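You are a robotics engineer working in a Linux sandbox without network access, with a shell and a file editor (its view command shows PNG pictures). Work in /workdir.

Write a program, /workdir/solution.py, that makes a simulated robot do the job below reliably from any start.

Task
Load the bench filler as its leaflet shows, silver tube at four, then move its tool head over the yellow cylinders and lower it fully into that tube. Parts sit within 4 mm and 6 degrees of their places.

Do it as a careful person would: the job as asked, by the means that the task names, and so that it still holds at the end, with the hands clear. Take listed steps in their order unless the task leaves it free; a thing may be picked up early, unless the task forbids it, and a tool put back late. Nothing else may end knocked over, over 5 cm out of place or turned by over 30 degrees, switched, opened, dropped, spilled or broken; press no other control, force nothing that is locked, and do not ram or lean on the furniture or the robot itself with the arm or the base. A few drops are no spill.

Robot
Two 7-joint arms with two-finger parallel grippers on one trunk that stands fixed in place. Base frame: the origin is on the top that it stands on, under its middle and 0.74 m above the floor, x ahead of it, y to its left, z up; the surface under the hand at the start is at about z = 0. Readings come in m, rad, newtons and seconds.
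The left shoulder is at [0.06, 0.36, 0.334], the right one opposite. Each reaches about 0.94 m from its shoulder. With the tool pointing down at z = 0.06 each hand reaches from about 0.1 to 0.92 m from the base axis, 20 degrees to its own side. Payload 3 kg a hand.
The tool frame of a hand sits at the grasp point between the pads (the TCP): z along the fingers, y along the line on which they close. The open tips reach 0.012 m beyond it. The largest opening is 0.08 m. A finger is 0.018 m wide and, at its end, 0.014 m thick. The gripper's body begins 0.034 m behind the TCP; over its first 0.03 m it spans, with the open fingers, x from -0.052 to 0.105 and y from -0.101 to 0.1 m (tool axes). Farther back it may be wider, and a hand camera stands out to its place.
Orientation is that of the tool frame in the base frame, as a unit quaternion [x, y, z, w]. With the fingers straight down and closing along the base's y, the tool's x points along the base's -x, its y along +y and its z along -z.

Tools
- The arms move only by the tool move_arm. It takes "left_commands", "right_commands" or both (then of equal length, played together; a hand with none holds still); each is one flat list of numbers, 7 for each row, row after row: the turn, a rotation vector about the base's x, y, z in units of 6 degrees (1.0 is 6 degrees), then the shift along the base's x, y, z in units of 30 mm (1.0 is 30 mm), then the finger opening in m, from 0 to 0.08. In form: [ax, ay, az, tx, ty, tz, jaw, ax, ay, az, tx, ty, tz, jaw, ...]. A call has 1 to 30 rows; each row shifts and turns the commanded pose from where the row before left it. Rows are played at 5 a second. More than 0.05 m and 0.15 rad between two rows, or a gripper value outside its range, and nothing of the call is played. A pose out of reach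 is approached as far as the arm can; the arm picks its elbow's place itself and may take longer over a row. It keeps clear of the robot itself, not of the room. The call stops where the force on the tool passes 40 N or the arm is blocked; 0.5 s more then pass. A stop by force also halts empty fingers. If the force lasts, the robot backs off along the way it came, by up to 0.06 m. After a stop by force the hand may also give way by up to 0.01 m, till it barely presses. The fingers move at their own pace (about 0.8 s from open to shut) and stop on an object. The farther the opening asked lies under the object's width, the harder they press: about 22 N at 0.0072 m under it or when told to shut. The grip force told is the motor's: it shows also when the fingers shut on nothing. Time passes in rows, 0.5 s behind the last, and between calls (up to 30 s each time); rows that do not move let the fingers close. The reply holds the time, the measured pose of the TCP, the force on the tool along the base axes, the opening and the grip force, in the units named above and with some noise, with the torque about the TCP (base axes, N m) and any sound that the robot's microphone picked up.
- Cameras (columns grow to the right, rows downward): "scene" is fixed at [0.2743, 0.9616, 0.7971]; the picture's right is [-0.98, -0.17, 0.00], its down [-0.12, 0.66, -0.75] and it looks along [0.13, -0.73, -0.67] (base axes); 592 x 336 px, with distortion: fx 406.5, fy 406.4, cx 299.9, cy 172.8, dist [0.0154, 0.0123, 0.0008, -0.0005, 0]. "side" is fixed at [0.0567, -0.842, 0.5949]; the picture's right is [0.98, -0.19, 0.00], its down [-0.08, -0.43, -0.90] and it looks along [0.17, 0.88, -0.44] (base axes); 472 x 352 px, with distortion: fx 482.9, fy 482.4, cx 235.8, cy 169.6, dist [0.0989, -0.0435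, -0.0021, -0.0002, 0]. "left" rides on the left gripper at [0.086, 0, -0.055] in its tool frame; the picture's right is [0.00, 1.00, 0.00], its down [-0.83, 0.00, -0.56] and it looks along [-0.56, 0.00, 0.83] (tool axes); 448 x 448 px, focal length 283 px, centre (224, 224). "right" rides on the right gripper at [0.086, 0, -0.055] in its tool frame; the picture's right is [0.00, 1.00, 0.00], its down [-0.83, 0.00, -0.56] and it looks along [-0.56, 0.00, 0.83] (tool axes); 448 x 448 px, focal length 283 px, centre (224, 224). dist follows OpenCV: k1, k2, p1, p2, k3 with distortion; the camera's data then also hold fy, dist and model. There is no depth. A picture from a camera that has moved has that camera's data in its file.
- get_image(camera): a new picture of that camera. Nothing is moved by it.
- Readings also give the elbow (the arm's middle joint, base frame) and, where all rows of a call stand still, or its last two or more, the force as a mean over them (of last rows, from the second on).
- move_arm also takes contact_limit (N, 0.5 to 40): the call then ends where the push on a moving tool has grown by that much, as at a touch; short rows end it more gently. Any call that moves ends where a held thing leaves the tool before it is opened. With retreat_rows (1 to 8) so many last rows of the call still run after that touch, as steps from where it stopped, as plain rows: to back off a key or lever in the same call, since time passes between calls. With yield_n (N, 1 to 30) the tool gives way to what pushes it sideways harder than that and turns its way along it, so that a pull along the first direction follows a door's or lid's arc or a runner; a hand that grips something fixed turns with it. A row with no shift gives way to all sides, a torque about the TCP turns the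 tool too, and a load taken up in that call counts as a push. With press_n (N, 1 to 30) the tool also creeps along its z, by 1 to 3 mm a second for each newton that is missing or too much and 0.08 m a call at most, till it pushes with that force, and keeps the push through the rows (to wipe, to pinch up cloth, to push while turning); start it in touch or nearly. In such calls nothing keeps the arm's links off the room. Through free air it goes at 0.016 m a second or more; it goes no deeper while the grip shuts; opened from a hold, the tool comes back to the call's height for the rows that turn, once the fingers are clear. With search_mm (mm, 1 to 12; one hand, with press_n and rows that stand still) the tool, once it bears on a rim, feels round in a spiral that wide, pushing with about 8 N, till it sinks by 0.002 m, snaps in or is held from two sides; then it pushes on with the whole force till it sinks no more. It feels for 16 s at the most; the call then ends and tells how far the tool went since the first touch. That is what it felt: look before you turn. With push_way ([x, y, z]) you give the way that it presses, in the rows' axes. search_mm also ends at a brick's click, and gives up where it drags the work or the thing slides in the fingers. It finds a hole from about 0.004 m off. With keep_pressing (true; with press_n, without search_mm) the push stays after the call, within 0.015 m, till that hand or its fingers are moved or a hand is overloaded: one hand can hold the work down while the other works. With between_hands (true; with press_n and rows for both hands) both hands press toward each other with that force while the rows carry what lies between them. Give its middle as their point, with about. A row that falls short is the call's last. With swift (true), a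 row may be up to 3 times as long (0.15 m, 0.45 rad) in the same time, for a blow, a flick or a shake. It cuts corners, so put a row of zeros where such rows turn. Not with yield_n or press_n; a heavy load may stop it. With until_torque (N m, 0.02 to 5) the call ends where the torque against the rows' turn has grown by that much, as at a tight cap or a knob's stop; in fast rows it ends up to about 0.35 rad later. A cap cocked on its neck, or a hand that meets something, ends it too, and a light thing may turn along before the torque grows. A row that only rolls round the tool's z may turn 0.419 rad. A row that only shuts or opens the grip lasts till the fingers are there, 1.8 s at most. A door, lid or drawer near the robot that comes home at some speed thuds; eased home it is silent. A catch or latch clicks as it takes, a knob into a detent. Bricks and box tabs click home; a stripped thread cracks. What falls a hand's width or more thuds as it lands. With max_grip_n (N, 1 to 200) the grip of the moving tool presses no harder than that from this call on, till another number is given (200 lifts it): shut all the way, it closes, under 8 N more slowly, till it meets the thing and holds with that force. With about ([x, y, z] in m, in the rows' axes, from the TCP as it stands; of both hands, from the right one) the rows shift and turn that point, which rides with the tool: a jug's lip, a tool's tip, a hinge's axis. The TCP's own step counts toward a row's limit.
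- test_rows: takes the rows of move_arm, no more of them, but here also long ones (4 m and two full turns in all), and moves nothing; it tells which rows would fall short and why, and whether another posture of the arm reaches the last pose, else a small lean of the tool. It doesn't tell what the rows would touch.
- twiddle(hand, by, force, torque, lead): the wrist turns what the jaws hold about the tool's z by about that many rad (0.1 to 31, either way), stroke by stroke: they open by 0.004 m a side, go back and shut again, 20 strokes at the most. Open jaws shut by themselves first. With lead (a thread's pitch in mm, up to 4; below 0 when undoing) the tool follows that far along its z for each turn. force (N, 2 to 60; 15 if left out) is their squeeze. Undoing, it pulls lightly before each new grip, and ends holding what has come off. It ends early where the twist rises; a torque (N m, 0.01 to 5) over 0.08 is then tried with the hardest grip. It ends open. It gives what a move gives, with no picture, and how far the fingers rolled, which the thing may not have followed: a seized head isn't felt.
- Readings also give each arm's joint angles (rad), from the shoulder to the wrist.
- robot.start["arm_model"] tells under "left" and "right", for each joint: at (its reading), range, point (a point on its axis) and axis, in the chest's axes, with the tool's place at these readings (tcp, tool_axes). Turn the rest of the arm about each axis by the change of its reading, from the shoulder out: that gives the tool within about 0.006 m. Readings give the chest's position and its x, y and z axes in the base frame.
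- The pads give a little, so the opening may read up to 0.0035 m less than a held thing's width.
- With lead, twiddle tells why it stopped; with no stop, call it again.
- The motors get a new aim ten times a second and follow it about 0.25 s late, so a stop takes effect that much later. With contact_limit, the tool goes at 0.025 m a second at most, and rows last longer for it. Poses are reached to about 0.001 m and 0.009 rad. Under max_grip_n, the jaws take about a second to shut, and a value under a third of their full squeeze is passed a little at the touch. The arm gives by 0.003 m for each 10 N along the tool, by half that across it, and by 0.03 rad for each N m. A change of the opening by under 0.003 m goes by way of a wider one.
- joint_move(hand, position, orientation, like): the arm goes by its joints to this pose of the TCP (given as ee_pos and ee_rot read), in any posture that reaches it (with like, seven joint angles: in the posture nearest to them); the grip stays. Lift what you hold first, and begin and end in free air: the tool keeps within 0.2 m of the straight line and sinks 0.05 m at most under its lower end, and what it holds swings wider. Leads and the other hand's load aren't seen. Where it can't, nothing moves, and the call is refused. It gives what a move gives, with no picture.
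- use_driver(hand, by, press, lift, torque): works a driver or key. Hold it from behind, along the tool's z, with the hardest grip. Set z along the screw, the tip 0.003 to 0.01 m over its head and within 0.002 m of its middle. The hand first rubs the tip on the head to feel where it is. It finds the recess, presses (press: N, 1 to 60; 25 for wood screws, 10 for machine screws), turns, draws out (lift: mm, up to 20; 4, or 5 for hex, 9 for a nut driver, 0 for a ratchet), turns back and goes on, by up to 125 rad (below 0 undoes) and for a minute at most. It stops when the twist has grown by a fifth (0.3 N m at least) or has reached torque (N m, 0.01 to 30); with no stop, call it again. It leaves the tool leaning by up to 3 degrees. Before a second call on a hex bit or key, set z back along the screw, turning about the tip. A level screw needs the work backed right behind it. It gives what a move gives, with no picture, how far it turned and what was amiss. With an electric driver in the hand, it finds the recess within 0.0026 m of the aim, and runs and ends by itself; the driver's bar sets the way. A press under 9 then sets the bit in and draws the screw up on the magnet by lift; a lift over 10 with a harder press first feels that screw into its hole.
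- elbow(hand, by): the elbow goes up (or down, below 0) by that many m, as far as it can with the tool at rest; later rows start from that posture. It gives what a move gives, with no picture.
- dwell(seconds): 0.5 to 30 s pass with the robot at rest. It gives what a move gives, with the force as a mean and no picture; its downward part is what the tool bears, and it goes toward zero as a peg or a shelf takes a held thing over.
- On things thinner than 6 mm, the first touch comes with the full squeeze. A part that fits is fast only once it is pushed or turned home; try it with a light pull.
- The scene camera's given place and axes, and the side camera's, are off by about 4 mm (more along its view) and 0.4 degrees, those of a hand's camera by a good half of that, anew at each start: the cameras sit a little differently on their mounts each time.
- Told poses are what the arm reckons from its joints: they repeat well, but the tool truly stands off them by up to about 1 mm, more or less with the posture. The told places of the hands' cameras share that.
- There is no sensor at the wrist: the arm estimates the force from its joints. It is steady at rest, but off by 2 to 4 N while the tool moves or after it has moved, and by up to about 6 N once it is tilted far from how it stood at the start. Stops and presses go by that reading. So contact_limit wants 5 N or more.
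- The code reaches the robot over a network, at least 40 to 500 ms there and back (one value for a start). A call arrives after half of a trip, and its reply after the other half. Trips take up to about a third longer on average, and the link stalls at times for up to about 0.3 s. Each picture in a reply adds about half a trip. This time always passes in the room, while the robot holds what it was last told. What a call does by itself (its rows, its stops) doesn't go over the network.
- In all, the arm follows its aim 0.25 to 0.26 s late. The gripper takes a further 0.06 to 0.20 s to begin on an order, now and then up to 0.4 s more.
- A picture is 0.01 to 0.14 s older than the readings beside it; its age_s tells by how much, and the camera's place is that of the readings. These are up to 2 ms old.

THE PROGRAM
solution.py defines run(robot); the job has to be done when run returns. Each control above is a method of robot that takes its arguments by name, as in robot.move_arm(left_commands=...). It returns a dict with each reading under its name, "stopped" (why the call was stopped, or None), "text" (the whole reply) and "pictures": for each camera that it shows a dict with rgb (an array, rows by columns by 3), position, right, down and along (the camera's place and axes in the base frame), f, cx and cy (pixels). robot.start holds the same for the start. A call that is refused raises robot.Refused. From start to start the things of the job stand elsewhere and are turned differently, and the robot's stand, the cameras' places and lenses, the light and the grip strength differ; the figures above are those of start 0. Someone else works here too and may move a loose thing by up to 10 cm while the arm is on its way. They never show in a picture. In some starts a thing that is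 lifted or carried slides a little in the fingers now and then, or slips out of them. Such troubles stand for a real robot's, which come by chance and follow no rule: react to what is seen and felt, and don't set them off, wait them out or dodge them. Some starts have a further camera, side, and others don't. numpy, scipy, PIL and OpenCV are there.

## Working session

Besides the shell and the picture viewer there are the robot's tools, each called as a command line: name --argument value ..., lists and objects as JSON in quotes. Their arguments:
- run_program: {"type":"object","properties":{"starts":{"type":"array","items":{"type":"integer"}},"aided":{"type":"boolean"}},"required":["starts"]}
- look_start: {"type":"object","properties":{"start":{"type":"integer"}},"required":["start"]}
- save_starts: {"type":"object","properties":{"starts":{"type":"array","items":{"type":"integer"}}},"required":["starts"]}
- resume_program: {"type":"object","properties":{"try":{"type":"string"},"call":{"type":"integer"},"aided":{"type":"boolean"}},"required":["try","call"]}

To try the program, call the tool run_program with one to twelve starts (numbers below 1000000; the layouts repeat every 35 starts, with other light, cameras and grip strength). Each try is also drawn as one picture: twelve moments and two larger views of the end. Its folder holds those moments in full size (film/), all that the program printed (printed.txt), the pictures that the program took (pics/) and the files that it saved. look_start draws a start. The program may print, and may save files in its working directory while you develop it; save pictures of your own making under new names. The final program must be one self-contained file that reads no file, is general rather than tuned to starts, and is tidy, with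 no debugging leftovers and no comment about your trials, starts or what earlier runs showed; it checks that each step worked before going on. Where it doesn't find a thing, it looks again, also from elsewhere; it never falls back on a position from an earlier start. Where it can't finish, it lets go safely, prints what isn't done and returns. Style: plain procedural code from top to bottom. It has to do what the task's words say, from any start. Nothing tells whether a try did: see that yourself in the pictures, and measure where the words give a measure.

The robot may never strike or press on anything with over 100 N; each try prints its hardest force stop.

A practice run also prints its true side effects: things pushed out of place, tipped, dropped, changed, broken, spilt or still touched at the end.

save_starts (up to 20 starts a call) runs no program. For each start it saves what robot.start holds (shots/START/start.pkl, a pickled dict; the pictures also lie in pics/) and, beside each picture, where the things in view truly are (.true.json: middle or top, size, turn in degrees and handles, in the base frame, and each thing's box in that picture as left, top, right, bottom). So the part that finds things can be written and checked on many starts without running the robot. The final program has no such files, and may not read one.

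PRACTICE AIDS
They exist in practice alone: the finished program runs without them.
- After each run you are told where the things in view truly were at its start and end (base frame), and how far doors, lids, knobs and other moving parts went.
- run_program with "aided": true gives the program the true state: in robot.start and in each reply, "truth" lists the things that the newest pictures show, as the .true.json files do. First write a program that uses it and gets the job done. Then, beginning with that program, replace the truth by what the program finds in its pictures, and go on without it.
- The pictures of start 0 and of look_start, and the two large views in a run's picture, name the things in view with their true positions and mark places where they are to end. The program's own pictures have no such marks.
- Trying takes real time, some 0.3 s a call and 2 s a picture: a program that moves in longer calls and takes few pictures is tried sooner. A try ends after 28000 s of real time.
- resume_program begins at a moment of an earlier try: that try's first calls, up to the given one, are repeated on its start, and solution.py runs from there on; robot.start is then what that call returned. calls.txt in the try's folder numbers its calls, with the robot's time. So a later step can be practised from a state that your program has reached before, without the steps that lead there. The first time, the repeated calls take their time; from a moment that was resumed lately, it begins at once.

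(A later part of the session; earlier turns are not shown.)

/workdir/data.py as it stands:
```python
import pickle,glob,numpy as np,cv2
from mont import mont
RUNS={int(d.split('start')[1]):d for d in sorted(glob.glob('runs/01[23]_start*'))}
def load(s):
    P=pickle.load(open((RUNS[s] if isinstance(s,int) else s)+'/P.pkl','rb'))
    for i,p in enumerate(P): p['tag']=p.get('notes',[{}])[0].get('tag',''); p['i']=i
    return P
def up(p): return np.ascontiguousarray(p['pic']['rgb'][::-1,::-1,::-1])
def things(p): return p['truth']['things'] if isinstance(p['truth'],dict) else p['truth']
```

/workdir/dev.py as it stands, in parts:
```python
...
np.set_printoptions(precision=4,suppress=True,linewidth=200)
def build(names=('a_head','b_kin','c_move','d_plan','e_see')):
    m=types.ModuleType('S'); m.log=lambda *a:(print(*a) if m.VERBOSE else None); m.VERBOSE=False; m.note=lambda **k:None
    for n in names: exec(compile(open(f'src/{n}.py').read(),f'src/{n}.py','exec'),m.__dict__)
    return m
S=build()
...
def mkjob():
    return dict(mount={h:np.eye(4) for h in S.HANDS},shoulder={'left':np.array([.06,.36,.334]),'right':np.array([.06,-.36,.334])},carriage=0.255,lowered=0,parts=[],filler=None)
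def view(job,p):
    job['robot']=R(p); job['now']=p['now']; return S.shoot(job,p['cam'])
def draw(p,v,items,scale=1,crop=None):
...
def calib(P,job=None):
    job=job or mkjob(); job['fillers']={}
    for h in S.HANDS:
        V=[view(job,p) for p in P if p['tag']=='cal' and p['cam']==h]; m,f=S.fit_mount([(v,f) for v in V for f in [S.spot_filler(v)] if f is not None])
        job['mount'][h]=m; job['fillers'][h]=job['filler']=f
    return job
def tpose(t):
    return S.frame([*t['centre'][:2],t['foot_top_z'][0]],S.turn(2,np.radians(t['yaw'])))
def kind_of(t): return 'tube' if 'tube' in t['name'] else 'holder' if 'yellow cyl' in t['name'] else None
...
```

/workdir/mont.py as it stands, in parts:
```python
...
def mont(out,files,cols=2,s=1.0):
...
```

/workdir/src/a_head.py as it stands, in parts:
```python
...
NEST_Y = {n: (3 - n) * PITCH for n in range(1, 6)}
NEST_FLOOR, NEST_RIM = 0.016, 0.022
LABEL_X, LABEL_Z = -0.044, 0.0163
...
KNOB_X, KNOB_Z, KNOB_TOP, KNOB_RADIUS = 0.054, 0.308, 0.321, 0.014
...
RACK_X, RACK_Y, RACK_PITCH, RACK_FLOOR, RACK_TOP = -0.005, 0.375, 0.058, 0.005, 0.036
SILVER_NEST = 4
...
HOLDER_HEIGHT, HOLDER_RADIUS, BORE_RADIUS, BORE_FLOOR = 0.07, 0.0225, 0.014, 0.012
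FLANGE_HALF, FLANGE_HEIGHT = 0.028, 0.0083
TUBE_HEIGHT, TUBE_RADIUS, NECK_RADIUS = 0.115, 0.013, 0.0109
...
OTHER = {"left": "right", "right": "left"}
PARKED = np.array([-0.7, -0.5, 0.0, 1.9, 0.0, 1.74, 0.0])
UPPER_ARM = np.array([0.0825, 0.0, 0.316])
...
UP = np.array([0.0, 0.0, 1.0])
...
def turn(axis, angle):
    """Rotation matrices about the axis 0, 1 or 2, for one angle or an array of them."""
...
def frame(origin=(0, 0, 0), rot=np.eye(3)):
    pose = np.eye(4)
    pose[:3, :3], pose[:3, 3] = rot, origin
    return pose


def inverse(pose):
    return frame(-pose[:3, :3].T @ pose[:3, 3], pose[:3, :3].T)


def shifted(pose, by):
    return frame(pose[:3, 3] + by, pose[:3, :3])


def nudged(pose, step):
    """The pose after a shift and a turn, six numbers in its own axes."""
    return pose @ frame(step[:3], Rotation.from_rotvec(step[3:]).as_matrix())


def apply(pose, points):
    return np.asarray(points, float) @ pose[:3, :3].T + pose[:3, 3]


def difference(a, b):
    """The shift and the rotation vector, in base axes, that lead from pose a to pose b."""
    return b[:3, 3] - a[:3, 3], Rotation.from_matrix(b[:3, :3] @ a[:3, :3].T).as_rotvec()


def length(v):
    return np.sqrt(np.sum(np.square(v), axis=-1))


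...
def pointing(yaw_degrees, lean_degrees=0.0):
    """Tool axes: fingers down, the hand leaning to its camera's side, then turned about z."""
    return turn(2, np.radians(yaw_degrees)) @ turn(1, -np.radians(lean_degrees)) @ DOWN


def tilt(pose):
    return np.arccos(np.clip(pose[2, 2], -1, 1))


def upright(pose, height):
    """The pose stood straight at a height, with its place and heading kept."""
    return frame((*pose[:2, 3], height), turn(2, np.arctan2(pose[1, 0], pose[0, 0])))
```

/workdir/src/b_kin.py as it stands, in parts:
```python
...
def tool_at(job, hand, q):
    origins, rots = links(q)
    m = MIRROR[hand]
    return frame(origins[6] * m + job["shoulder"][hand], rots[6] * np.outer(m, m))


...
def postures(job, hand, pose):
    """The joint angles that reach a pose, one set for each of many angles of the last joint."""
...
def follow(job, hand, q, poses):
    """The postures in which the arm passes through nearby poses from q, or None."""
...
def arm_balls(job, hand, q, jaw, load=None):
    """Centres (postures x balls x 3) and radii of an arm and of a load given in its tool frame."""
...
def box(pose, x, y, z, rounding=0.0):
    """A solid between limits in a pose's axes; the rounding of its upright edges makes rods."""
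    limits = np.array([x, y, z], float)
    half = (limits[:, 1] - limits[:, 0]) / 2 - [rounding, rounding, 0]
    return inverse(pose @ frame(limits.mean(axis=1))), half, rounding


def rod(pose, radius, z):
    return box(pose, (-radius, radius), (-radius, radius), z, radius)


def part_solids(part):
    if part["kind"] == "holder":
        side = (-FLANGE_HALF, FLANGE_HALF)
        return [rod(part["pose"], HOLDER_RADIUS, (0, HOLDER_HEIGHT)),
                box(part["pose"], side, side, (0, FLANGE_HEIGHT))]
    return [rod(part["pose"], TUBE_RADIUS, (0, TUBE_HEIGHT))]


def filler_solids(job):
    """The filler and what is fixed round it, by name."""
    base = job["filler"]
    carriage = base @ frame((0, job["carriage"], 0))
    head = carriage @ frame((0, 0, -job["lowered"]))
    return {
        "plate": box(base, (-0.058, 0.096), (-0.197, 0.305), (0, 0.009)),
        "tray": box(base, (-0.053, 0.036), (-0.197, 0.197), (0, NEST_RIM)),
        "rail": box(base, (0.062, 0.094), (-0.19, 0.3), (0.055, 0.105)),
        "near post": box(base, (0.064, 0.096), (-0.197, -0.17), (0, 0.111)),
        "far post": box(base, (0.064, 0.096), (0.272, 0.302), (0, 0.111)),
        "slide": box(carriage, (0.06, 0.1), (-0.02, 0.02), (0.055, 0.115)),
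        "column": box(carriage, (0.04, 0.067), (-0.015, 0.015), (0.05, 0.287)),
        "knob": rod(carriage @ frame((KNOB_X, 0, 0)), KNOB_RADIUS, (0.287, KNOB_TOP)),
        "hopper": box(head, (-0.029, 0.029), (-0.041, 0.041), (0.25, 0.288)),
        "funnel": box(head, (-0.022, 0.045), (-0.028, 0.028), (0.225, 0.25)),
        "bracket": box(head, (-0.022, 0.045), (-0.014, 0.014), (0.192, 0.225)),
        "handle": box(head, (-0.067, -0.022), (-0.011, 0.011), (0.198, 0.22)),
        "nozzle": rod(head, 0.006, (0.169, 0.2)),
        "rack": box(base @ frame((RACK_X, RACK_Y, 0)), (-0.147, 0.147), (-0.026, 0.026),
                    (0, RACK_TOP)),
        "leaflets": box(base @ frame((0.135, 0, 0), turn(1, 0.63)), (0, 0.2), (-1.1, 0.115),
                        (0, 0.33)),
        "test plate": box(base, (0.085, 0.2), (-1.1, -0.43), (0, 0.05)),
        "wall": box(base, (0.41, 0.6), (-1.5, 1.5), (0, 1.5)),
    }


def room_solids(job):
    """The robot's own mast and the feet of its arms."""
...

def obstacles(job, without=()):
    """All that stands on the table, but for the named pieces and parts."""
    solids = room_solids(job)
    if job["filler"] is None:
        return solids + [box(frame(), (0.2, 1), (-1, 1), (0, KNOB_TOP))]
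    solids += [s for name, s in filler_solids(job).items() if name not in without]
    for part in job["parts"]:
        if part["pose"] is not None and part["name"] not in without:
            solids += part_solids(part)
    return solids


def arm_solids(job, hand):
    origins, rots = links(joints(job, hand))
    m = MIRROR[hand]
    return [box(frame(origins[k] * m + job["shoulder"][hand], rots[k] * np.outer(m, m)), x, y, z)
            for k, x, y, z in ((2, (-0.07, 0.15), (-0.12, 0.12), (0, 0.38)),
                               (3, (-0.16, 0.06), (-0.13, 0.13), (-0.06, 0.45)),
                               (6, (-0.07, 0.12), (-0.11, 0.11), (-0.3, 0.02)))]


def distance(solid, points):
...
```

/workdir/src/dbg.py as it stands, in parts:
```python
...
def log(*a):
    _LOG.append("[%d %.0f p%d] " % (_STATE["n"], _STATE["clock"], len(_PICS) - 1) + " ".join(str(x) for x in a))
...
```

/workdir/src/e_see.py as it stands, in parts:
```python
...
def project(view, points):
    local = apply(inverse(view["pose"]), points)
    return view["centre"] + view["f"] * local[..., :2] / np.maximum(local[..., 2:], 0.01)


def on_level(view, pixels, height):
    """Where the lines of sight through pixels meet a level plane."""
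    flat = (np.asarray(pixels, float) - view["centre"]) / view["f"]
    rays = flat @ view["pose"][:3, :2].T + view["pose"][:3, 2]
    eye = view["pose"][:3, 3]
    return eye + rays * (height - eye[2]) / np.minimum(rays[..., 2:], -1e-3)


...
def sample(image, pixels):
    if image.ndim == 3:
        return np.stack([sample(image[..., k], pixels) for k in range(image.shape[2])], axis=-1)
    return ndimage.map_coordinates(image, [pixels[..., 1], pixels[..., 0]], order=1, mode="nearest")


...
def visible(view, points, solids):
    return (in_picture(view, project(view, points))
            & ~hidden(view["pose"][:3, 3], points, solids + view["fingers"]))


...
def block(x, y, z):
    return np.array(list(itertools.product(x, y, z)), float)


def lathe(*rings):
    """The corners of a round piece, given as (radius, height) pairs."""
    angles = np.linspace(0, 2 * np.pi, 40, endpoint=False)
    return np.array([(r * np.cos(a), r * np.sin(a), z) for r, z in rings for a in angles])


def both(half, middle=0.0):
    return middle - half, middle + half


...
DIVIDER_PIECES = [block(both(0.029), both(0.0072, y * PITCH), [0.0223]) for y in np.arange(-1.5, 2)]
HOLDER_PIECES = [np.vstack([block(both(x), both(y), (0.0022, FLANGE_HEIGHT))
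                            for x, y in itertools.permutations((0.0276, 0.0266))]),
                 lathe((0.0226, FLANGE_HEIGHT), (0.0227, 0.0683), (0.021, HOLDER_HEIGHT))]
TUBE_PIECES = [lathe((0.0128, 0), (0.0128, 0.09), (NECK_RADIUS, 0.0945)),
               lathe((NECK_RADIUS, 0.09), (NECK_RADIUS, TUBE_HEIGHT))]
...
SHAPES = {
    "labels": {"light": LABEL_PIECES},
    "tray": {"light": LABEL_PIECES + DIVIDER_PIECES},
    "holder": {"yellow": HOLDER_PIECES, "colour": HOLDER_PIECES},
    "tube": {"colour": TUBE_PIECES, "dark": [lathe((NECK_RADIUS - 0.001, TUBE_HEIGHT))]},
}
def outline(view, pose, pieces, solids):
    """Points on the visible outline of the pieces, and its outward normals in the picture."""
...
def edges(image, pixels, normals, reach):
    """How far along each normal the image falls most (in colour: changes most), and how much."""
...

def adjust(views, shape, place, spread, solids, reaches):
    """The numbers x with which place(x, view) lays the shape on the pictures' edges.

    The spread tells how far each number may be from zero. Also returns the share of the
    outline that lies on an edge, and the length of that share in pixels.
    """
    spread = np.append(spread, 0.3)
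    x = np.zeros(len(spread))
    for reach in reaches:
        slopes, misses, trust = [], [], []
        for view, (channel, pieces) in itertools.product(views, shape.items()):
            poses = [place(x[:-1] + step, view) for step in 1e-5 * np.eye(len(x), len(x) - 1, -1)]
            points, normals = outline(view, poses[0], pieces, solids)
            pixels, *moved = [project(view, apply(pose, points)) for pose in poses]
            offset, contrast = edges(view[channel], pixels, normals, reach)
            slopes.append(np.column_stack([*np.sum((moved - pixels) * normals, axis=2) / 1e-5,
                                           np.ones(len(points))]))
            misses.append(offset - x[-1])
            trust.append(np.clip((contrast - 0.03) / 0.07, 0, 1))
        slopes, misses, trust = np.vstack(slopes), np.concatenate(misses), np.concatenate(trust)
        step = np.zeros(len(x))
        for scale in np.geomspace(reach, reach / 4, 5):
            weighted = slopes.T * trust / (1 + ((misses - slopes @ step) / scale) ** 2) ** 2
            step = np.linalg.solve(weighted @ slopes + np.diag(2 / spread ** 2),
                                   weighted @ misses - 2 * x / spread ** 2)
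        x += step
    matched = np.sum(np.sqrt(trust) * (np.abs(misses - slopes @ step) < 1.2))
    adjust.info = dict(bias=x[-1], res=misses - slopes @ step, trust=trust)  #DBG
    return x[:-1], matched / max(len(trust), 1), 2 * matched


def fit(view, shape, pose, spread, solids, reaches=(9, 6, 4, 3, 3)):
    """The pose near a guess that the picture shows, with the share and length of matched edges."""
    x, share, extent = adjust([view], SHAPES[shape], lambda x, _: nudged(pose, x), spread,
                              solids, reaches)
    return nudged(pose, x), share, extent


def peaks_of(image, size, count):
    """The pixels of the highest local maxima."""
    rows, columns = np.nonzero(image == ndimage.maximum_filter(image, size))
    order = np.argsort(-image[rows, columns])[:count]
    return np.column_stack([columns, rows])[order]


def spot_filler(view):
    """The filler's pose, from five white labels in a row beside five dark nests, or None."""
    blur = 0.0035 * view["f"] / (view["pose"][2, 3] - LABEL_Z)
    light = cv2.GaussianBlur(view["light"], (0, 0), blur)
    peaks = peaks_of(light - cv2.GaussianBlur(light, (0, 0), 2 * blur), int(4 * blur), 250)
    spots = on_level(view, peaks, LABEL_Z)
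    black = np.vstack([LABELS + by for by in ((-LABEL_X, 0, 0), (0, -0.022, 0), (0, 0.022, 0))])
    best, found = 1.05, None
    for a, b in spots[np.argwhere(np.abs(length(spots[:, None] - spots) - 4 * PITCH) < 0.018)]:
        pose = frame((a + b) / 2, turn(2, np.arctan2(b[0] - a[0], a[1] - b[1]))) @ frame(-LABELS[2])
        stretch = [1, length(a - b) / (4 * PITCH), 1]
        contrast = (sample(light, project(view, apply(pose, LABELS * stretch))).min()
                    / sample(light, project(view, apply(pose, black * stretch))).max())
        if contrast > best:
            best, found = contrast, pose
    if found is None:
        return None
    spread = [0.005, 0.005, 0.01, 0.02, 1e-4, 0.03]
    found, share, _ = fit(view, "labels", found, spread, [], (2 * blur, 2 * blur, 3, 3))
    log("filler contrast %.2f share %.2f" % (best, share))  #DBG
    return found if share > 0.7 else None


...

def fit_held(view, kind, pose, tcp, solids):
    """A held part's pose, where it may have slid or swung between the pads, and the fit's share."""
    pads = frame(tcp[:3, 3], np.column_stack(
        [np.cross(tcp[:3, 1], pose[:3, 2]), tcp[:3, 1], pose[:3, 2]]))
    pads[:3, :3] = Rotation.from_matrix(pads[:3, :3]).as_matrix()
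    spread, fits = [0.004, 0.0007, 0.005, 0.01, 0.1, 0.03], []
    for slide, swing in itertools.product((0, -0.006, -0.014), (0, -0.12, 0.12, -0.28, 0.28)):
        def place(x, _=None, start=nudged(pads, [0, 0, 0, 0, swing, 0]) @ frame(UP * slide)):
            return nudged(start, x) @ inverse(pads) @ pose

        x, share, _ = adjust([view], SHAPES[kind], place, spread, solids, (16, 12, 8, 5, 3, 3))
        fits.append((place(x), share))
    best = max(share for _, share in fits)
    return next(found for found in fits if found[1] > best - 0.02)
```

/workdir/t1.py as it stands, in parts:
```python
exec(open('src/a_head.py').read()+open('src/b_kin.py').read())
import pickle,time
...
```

View /workdir/runs/013_start8/film.png

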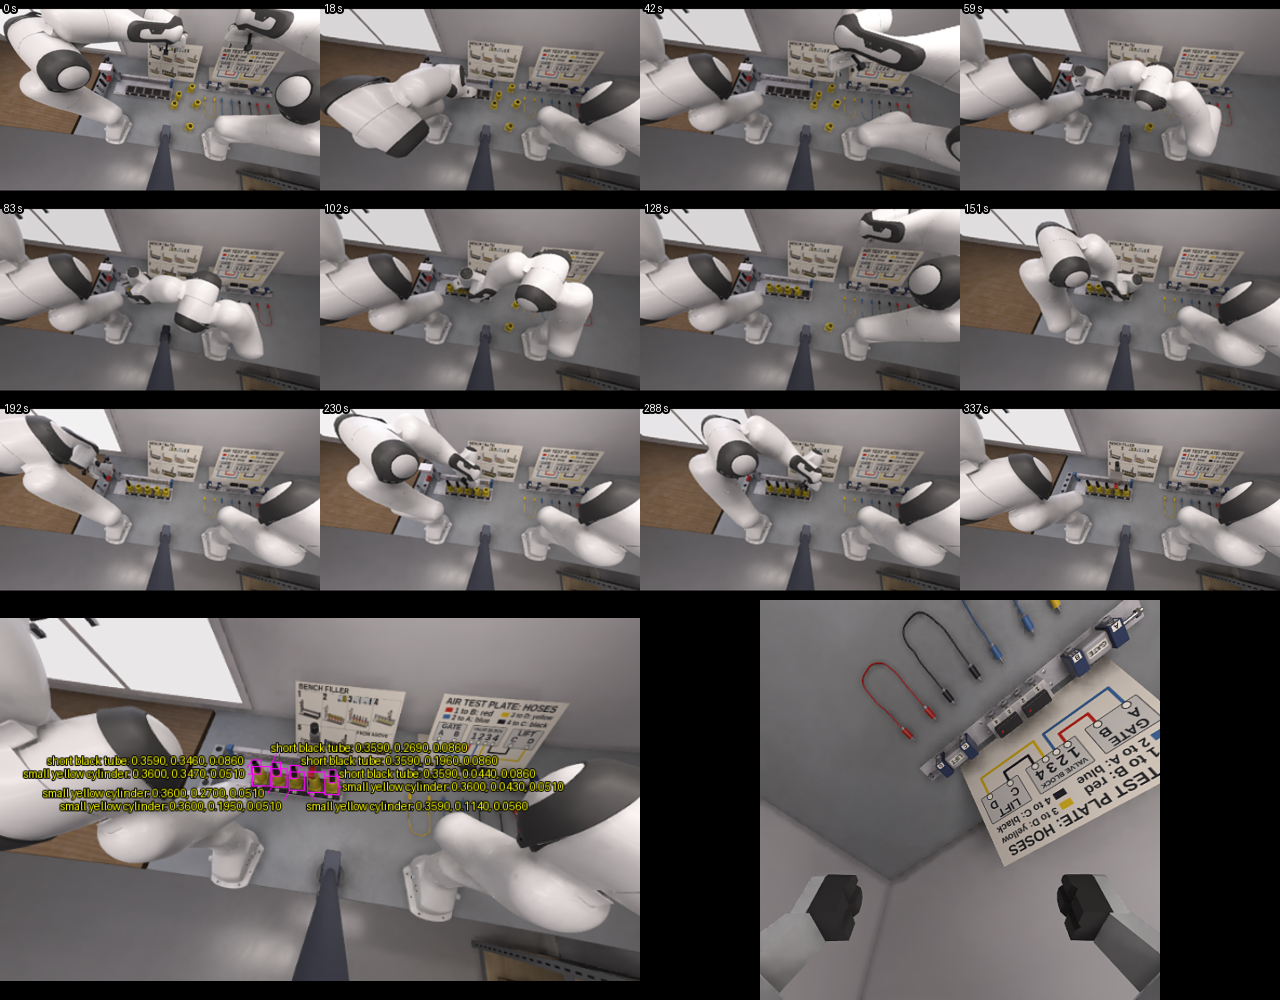

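```bash
cd /workdir; sed -n 100,101p runs/013_start12/calls.txt | cut -c1-300; cat > t9.py <<'EOF'
from dev import *
import pickle
job=mkjob(); d=pickle.load(open('shots/9/start.pkl','rb')); job['range']=np.array(d['arm_model']['left']['range'])
for h,q,p in (('left',[1.26,.59,.09,2.01,-.1,.54,-.51],(.2074,-.2225,.1111)),('left',[1.39,.44,.14,2.22,-.15,.83,-.03],(.1597,-.1119,.1363)),('left',[1.07,.72,.27,1.79,-.29,.66,-1.12],(.2335,-.2536,.1068)),('right',None,(.3019,.2404,.1675))):
    if q is None: q=S.postures(job,h,S.frame(p,S.pointing(150,-25)))[0]
    T=S.tool_at(job,h,np.array(q)); q=S.follow(job,h,np.array(q),[S.frame(p,T[:3,:3])])[0]
    c,r=S.arm_balls(job,h,q,.068); job['now']={S.OTHER[h]+'_joint angles':S.PARKED}
    print([round(float((S.distance(b,c[0])-r).min()),3) for b in S.room_solids(job)+S.arm_solids(job,S.OTHER[h])])
EOF
python t9.py
```

```text
100 122.1 s move_arm
101 123.0 s joint_move
[0.171, 0.158, 0.13, 0.426, 0.322, 0.151, 0.097, 0.078, 0.055, 0.022, 0.156, 0.27]
[0.108, 0.088, 0.077, 0.346, 0.327, 0.162, 0.151, 0.111, 0.037, 0.014, 0.16, 0.304]
[0.201, 0.183, 0.167, 0.448, 0.307, 0.147, 0.112, 0.075, 0.05, 0.022, 0.173, 0.244]
[0.255, 0.234, 0.127, 0.175, 0.111, 0.013, 0.464, 0.314, 0.148, -0.024, 0.135, 0.202]
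```

```bash
cd /workdir && python - <<'EOF'
s=open('src/e_see.py').read()
old=s[s.index('HOLDER_PIECES = '):s.index('TUBE_PIECES =')]
new='''HOLDER_PIECES = [np.vstack([block(both(0.02785 - x), both(0.02785 - y), both(0.00445 - z, 0.005))
                            for x, y, z in 0.00115 * (1 - np.eye(3))]),
                 lathe((0.02275, 0.009), (0.02275, 0.0681), (0.02185, HOLDER_HEIGHT))]
'''
s=s.replace(old,new).replace('{"yellow": HOLDER_PIECES, "colour": HOLDER_PIECES}','{"yellow": HOLDER_PIECES}')
s=s.replace('''            offset, contrast = edges(view[channel], pixels, normals, reach)
''','''            sharp = reach <= 3 and channel in ("yellow", "red")
            offset, contrast = edges(view["colour" if sharp else channel], pixels, normals, reach)
''').replace('''    The spread tells how far each number may be from zero. Also returns the share of the
    outline that lies on an edge, and the length of that share in pixels.''','''    The spread tells how far each number may be from zero. Hue is blurred in the pictures, so
    the rounds of shortest reach go by the whole colour. Also returns the share of the outline
    that lies on an edge.''').replace('return x[:-1], matched / max(len(trust), 1), 2 * matched','return x[:-1], matched / max(len(trust), 30)')
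s=s.replace('''    """The pose near a guess that the picture shows, with the share and length of matched edges."""
    x, share, extent = adjust([view], SHAPES[shape], lambda x, _: nudged(pose, x), spread,
                              solids, reaches)
    return nudged(pose, x), share, extent''','''    """The pose near a guess that the picture shows, and the share of its outline that fits."""
    x, share = adjust(view, shape, lambda x: nudged(pose, x), spread, solids, reaches)
    return nudged(pose, x), share''')
# single view, pose + pivot
old=s[s.index('def adjust'):s.index('def peaks_of')]
new='''def fit(view, shape, pose, spread, solids, reaches=(9, 6, 4, 3, 3), pivot=np.eye(4)):
    """The pose near a guess that the picture shows, and the share of its outline that fits.

    The spread tells how far the guess may be off, as a shift and a turn of the pivot, a frame
    in the shape. Each round seeks edges within its reach in pixels. Hue is blurred in the
    pictures, so the rounds of shortest reach go by the whole colour.
    """
    spread = np.append(spread, 0.3)
    x = np.zeros(7)
    for reach in reaches:
        poses = [nudged(pose @ pivot, x[:6] + step) @ inverse(pivot)
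                 for step in 1e-5 * np.eye(7, 6, -1)]
        slopes, misses, trust = [], [], []
        for channel, pieces in SHAPES[shape].items():
            points, normals = outline(view, poses[0], pieces, solids)
            pixels, *moved = [project(view, apply(near, points)) for near in poses]
            sharp = reach <= 3 and channel in ("yellow", "red")
            offset, contrast = edges(view["colour" if sharp else channel], pixels, normals, reach)
            slopes.append(np.column_stack([*np.sum((moved - pixels) * normals, axis=2) / 1e-5,
                                           np.ones(len(points))]))
            misses.append(offset - x[6])
            trust.append(np.clip((contrast - 0.03) / 0.07, 0, 1))
        slopes, misses, trust = np.vstack(slopes), np.concatenate(misses), np.concatenate(trust)
        step = np.zeros(7)
        for scale in np.geomspace(reach, reach / 4, 5):
            weighted = slopes.T * trust / (1 + ((misses - slopes @ step) / scale) ** 2) ** 2
            step = np.linalg.solve(weighted @ slopes + np.diag(2 / spread ** 2),
                                   weighted @ misses - 2 * x / spread ** 2)
        x += step
    matched = np.sum(np.sqrt(trust) * (np.abs(misses - slopes @ step) < 1.2))
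    return nudged(pose @ pivot, x[:6]) @ inverse(pivot), matched / max(len(trust), 30)


'''
s=s.replace(old,new).replace('found, share, _ = fit(','found, share = fit(')
old=s[s.index('def fit_held'):]
s=s.replace(old,'')
open('src/e_see.py','w').write(s)

s=open('src/b_kin.py').read()
old=s[s.index('def obstacles'):s.index('def arm_solids')]
new='''def scenery(job, without=()):
    """All that stands on the table, but for the named pieces and parts."""
    solids = room_solids(job)
    if job["filler"] is not None:
        solids += [s for name, s in filler_solids(job).items() if name not in without]
    for part in job["parts"]:
        if part["name"] not in without:
            solids += part_solids(part)
    return solids


def obstacles(job, hand, without=()):
    """What an arm keeps off: the scenery, the other arm's shoulder, and the table while unseen."""
    solids = [rod(frame(job["shoulder"][OTHER[hand]]), 0.155, (-0.13, 0.4))]
    if job["filler"] is None:
        solids.append(box(frame(), (0.2, 1), (-1, 1), (0, KNOB_TOP)))
    return solids + scenery(job, without)


'''
s=s.replace(old,new).replace('''        "wall":''','''        "hoses": box(base, (-0.22, 0.09), (-1.1, -0.47), (0, 0.016)),
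        "wall":''')
open('src/b_kin.py','w').write(s)
s=open('src/a_head.py').read()
s=s.replace('[-0.7, -0.5, 0.0, 1.9, 0.0, 1.74, 0.0]','[-0.7, -0.35, 0.0, 1.9, 0.0, 1.59, 0.0]').replace('0.028, 0.0083','0.028, 0.0095')
open('src/a_head.py','w').write(s)
EOF
cat > src/f_find.py <<'EOF'
# ---------------------------------------------------------------- finding the parts

HEIGHT = {"holder": HOLDER_HEIGHT, "tube": TUBE_HEIGHT}
INSIDE = {"holder": lathe((0.022, 0.008), (0.015, 0.03), (0.015, 0.045), (0.015, 0.06))[::5],
          "tube": lathe(*[(0.005, z) for z in np.linspace(0.01, 0.11, 11)])[::10]}
LYING = {"holder": frame(UP * 0.025, turn(1, np.pi / 2 + 0.09)) @ frame(-UP * HOLDER_HEIGHT / 2),
         "tube": frame(UP * TUBE_RADIUS, turn(1, np.pi / 2)) @ frame(-UP * TUBE_HEIGHT / 2)}
SURE = 0.55


def parts_of(job, kind):
    return [part for part in job["parts"] if part["kind"] == kind]


def forget(job, part):
    job["parts"] = [other for other in job["parts"] if other is not part]
    job["last seen"] = middle_of(part["kind"], part["pose"])


def middle_of(kind, pose):
    return apply(pose, UP * HEIGHT[kind] / 2)


def seat(filler, kind, nest):
    return filler @ frame((0, NEST_Y[nest], NEST_FLOOR + BORE_FLOOR * (kind == "tube")))


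def rack_slots(job):
    return [job["filler"] @ frame((RACK_X + k * RACK_PITCH, RACK_Y, RACK_FLOOR))
            for k in range(-2, 3)]


def sockets(job, kind):
    """All places that are made for a part to stand in."""
    return [seat(job["filler"], kind, nest) for nest in NEST_Y] + rack_slots(job) * (kind == "tube")


def aligned(kind, target, pose):
    """The target, turned about its axis as near to the pose as the part's symmetry allows."""
    rot = target[:3, :3].T @ pose[:3, :3]
    spin = np.arctan2(rot[1, 0] - rot[0, 1], rot[0, 0] + rot[1, 1])
    if kind == "holder":
        spin = np.round(spin / (np.pi / 2)) * np.pi / 2
    return target @ frame(rot=turn(2, spin))


def nests_for(part):
    return [nest for nest in NEST_Y
            if part["kind"] == "holder" or part["silver"] == (nest == SILVER_NEST)]


def seated_at(job, part):
    """The nest in which a part sits as it should, or None."""
    for nest in nests_for(part):
        place = aligned(part["kind"], seat(job["filler"], part["kind"], nest), part["pose"])
        shift, swing = difference(place, part["pose"])
        if length(shift[:2]) < 0.0045 and abs(shift[2]) < 0.002 and length(swing) < 0.07:
            return nest
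    return None


def in_front(view, point, solids):
    """Those of the solids that may hide some of a part near the point."""
    line = np.linspace(view["pose"][:3, 3], point, 25)
    return [s for s in solids if np.any(distance(s, line) < np.linspace(0.02, 0.09, 25))]


def exposure(view, kind, pose, solids):
    return visible(view, apply(pose, INSIDE[kind]), solids).mean()


def tone(view, channel, kind, pose, solids):
    """The channel's values on the visible body of a part."""
    points = apply(pose, INSIDE[kind])
    return sample(view[channel], project(view, points[visible(view, points, solids)]))


def judge(view, kind, guess, solids, standing):
    """A part's pose near the guess, free or standing as high as that, and a score up to 1."""
    spread = [0.008, 0.008, 3e-4, 0.004, 0.004, 0.3] if standing else [0.008] * 3 + [0.2] * 3
    reach = 0.011 * view["f"] / length(middle_of(kind, guess) - view["pose"][:3, 3])
    pose, score = fit(view, kind, guess, spread, solids, (*np.geomspace(max(reach, 5), 4, 4), 3, 3),
                      frame(UP * HEIGHT[kind] / 2))
    yellow = tone(view, "yellow", kind, pose, solids) > 0.18
    right = np.sum(yellow == (kind == "holder"))
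    return pose, score * right / max(len(yellow), 0.3 * len(INSIDE[kind]))


def locate(job, view, kind, guess, solids):
    """The pose and score of a part near the guess: standing straight unless seen otherwise."""
    floors = [s[2, 3] for s in sockets(job, kind) if length((s - guess)[:2, 3]) < 0.012]
    standing = judge(view, kind, upright(guess, sum(floors)), solids, True)
    if standing[1] > 0.85:
        return standing
    free = judge(view, kind, guess, solids, False)
    return free if free[1] > standing[1] + 0.12 else standing


def holder_guesses(job, view):
    """For each yellow patch that no known holder accounts for, the poses that it may have."""
    mask = np.uint8(view["yellow"] > 0.25)
    for part in parts_of(job, "holder"):
        for corners in HOLDER_PIECES:
            pixels = project(view, apply(part["pose"], corners * [1.1, 1.1, 1]))
            cv2.fillConvexPoly(mask, cv2.convexHull(pixels.astype(np.int32)), 0)
    depth = ndimage.distance_transform_edt(ndimage.binary_fill_holes(mask))
    found = []
    for pixel in peaks_of(cv2.GaussianBlur(depth, (0, 0), 3), 15, 8):
        point = on_level(view, pixel, HOLDER_HEIGHT / 2)
        radius = depth[pixel[1], pixel[0]] * length(point - view["pose"][:3, 3]) / view["f"]
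        if radius > 0.013 and on_table(job, point):
            floor = floor_at(job, on_level(view, pixel, 0.05))
            point = on_level(view, pixel, floor + HOLDER_HEIGHT / 2)
            leaning = [frame(point, turn(2, heading) @ turn(1, lean)) @ frame(-UP * HOLDER_HEIGHT / 2)
                       for lean, headings in ((0, np.radians([0, 30, 60])),
                                              (1.66, np.radians(range(0, 360, 30))),
                                              (1.1, np.radians(range(0, 360, 45))),
                                              (0.45, np.radians(range(0, 360, 45))))
                       for heading in headings]
            found.append(leaning)
    return found


def tube_guesses(job, view):
    """The poses that tubes may have, in lists that belong to one place each."""
    return [[socket] for socket in sockets(job, "tube")]


def on_table(job, point):
    x, y, _ = apply(inverse(job["filler"]), point)
    return -0.5 < x < 0.42 and -1.1 < y < 0.48


def floor_at(job, point):
    """The height of the table, or of the filler's plate or tray, under a point."""
    solids, low = filler_solids(job), point * [1, 1, 0] + UP * 0.004
    if distance(solids["tray"], low) < 0:
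        return NEST_FLOOR
    return PLATE_TOP if distance(solids["plate"], low) < 0 else 0.0


def is_silver(view, pose, solids):
    return bool(np.median(tone(view, "light", "tube", pose, solids))
                > 0.72 * np.percentile(view["light"], 70))


def discover(job, view, kind):
    """Adds the parts of a kind that the picture shows and that are not known yet."""
    for guesses in (holder_guesses if kind == "holder" else tube_guesses)(job, view):
        solids = in_front(view, middle_of(kind, guesses[0]), scenery(job))
        if exposure(view, kind, guesses[0], solids) < 0.3:
            continue
        pose, score = None, 0.0
        for guess in guesses:
            if score > 0.8 and tilt(guess) > 0.1 > tilt(pose):
                break
            found = (locate(job, view, kind, guess, solids) if tilt(guess) < 0.1
                     else judge(view, kind, guess, solids, False))
            if found[1] > score + 0.1 * (pose is not None and tilt(found[0]) > 0.03 > tilt(pose)):
                pose, score = found
        log("  guess", kind, middle_of(kind, guesses[0]), "score %.2f" % score, *(() if pose is None else (middle_of(kind, pose), "tilt %.0f" % np.degrees(tilt(pose)))))  #DBG
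        if score > SURE + 0.1:
            job["parts"].append({"name": next(job["names"]), "kind": kind, "pose": pose,
                                 "silver": kind == "tube" and is_silver(view, pose, solids)})


def fit_held(view, kind, pose, tcp, solids):
    """A held part's pose, where it may have slid or swung between the pads, and the fit's share."""
    axes = np.column_stack([np.cross(tcp[:3, 1], pose[:3, 2]), tcp[:3, 1], pose[:3, 2]])
    pads = frame(tcp[:3, 3], Rotation.from_matrix(axes).as_matrix())
    solids = in_front(view, middle_of(kind, pose), solids)
    fits = [fit(view, kind, shifted(nudged(pads, [0, 0, 0, 0, swing, 0]), -UP * slide)
                @ inverse(pads) @ pose, [0.004, 0.0007, 0.005, 0.015, 0.1, 0.05], solids,
                (16, 11, 7, 4, 3, 3), inverse(pose) @ pads)
            for slide in (0, 0.006, 0.014) for swing in (0, -0.12, 0.12, -0.28, 0.28)]
    best = max(share for _, share in fits)
    return next(found for found in fits if found[1] > best - 0.02)


EOF
sed -i 's/^NEST_FLOOR, NEST_RIM = 0.016, 0.022/PLATE_TOP, NEST_FLOOR, NEST_RIM = 0.009, 0.016, 0.022/' src/a_head.py; sed -i 's/(-0.197, 0.305), (0, 0.009))/(-0.197, 0.305), (0, PLATE_TOP))/' src/b_kin.py
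sed -i "s/'d_plan','e_see'/'d_plan','e_see','f_find'/; s/parts=\[\],filler=None)/parts=[],filler=None,names=__import__('itertools').count())/" dev.py
cat > t_disc.py <<'EOF'
from dev import *
from multiprocessing import Pool
def one(s):
    P=load(s); job=calib(P); E=[]; ims=[]; out=[]
    for p in P:
        kind='holder' if p['tag'] in('survey','lost holder') else 'tube' if p['tag'] in('rack','lost tube') else None
        if p['tag']=='row': kind='holder' if p['i']<45 else 'tube'
        if not kind: continue
        job['parts']=[dict(name='k%d'%i,kind=kind_of(t),pose=tpose(t)) for i,t in enumerate(things(p)) if kind_of(t) not in(None,kind) and t['tilt']<20]
        L=[]; S.log=lambda *a:L.append(a); v=view(job,p); t0=time.time(); S.discover(job,v,kind); dt=time.time()-t0
        T=[t for t in things(p) if kind_of(t)==kind]; bad=False
        for a in L:
            sc=float(a[3][6:]); d=min(S.length(np.array(t['centre'])-a[2]) for t in T); E.append((kind,p['tag'],d<0.025,sc,dt))
            if d<0.025 and sc<=0.65: bad=True; out.append(f'{s} {p["i"]} {p["tag"]} miss {a[2]} {sc}')
        for q in S.parts_of(job,kind):
            c=S.middle_of(kind,q['pose']); t=min(T,key=lambda t:S.length(t['centre']-c)); e=1000*(c-t['centre']); te=np.degrees(S.tilt(q['pose']))-t['tilt']
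            ye=(np.degrees(np.arctan2(q['pose'][1,0],q['pose'][0,0]))-t['yaw']+45)%90-45 if kind=='holder' and t['tilt']<20 else 0
            if S.length(e)>3.5 or abs(te)>4 or abs(ye)>4 or q['silver']!=('silver' in t['name']): bad=True; out.append(f'{s} {p["i"]} {p["tag"]} {t["name"]} e {e.round(1)} tilt {te:.0f} yaw {ye:.0f} {q["silver"]}')
        if bad: ims.append(draw(p,v,[(kind,q['pose'],[],(0,0,255)) for q in S.parts_of(job,kind)]))
    return E,ims,out
R_=Pool(2).map(one,sorted(RUNS)); E=sum([r[0] for r in R_],[])
print('\n'.join(sum([r[2] for r in R_],[])[:45]))
for key in sorted({e[:3] for e in E}):
    x=np.array([e[3:] for e in E if e[:3]==key]); print(key,len(x),np.percentile(x[:,0],[0,10,50,90,100]).round(2),x[:,1].mean().round(1))
ims=sum([r[1] for r in R_],[]); print(len(ims)); mont('v/a.png',ims[::max(1,len(ims)//8)][:8],4,0.9)
EOF
time OMP_NUM_THREADS=1 python t_disc.py
```

```text
0 37 row small yellow cylinder e [0.6 3.2 1.4] tilt 7 yaw -3 False
0 38 rack short silver tube e [ 2.5  5.1 -4.7] tilt 5 yaw 0 False
1 9 survey small yellow cylinder e [ 3.6 -5.1 -6.5] tilt 9 yaw -17 False
1 9 survey small yellow cylinder e [-3.1  1.8  3. ] tilt 1 yaw -1 False
1 37 rack short silver tube e [-0.7  1.  -0.8] tilt 0 yaw 0 False
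1 38 rack short black tube e [ 3.7 -1.2 -0.8] tilt 0 yaw 0 False
1 58 lost tube short silver tube e [ 0.5  0.7 -0.8] tilt 0 yaw 0 False
1 59 lost tube short silver tube e [ 0.1  0.5 -0.8] tilt 0 yaw 0 False
2 0 survey small yellow cylinder e [ 13.3 -15.9  -6.1] tilt 31 yaw 39 False
2 36 row small yellow cylinder e [ 0.1  4.1 -0.2] tilt 13 yaw 3 False
2 36 row small yellow cylinder e [-0.2  0.6 -0.6] tilt 0 yaw 5 False
2 36 row small yellow cylinder e [  4.5   9.1 -16. ] tilt 0 yaw -32 False
2 37 rack short silver tube e [-0.8  0.3 -1.1] tilt 0 yaw 0 False
2 37 rack short black tube e [-4.8  0.4 -7.3] tilt 7 yaw 0 False
2 38 rack short black tube e [-1.3 -2.1 -4.5] tilt 0 yaw 0 False
4 0 survey small yellow cylinder e [ 3.  14.   2.5] tilt 27 yaw 2 False
4 0 survey small yellow cylinder e [-2.1  7.1  8.8] tilt 1 yaw 1 False
4 25 lost holder small yellow cylinder e [-11.    8.9   2. ] tilt 27 yaw 0 False
4 25 lost holder small yellow cylinder e [-1.6 -2.   4.9] tilt -1 yaw 0 False
4 25 lost holder small yellow cylinder e [ -7.4 -19.    3.6] tilt 58 yaw -35 False
4 26 lost holder small yellow cylinder e [  3.7  19.5 -11.5] tilt 3 yaw 3 False
4 26 lost holder small yellow cylinder e [ -7.1 -31.3   8.4] tilt 63 yaw -14 False
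4 38 row small yellow cylinder e [-1.  -0.3 -1.1] tilt -0 yaw -42 False
4 38 row small yellow cylinder e [ -7.5 -16.5   6.3] tilt 26 yaw 3 False
4 38 row small yellow cylinder e [ 1.8  5.  -4.9] tilt 8 yaw -29 False
4 38 row small yellow cylinder e [-0.4  0.5  5. ] tilt 0 yaw 0 False
4 39 rack short silver tube e [ 3.9  3.8 -5.9] tilt 5 yaw 0 False
4 40 rack short black tube e [ 3.2 -1.5 -0.6] tilt 0 yaw 0 False
4 66 row miss [0.3597 0.0429 0.0855] 0.55
5 0 survey small yellow cylinder e [-8.9 12.9  6. ] tilt 23 yaw 3 False
5 36 row small yellow cylinder e [-1.3  2.7  2.5] tilt 1 yaw 2 False
5 36 row small yellow cylinder e [ 0.3  0.8 -0. ] tilt 0 yaw 6 False
5 36 row small yellow cylinder e [  6.   8. -16.] tilt 0 yaw 33 False
5 37 rack miss [0.297  0.5702 0.0625] 0.63
5 37 rack short black tube e [ 6.   0.6 -6.2] tilt 7 yaw 0 False
5 37 rack short black tube e [-3.7  0.1 -7.1] tilt 6 yaw 0 False
5 38 rack short silver tube e [ 0.9  4.7 -8. ] tilt 7 yaw 0 True
5 64 row short black tube e [ 1.1  0.8 -7.1] tilt 3 yaw 0 False
5 64 row short silver tube e [-2.4  1.2 -7.4] tilt 7 yaw 0 True
6 0 survey small yellow cylinder e [ 1.8 13.2  0.6] tilt 28 yaw -1 False
6 36 row small yellow cylinder e [-0.1 -0.1 -0.1] tilt 0 yaw 4 False
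6 36 row small yellow cylinder e [-3.4 -2.6 -0.2] tilt 12 yaw 44 False
6 37 rack short silver tube e [-4.4  0.8 -7.2] tilt 4 yaw 0 False
6 37 rack short black tube e [-4.7  0.5 -5.9] tilt 7 yaw 0 False
6 38 rack short black tube e [-2.1 -2.  -3.7] tilt 0 yaw 0 False
('holder', 'lost holder', np.False_) 3 [0.56 0.61 0.8  0.96 1.  ] 1.1
('holder', 'lost holder', np.True_) 10 [0.8  0.88 0.99 1.   1.  ] 1.0
('holder', 'row', np.True_) 67 [0.63 0.79 0.96 1.   1.  ] 0.9
('holder', 'survey', np.False_) 11 [0.06 0.07 0.07 0.36 0.75] 0.7
('holder', 'survey', np.True_) 150 [0.77 0.87 0.96 1.   1.  ] 0.4
('tube', 'lost tube', np.False_) 17 [0.07 0.16 0.27 0.44 0.46] 0.2
('tube', 'lost tube', np.True_) 11 [0.69 0.73 0.84 0.95 0.95] 0.2
('tube', 'rack', np.False_) 13 [0.   0.   0.   0.09 0.21] 0.2
('tube', 'rack', np.True_) 120 [0.63 0.75 0.86 0.97 1.  ] 0.2
('tube', 'row', np.False_) 2 [0.05 0.05 0.06 0.08 0.08] 0.2
('tube', 'row', np.True_) 58 [0.55 0.7  0.85 0.94 0.95] 0.2
51
real	0m36.393s
user	1m2.132s
sys	0m0.909s
```

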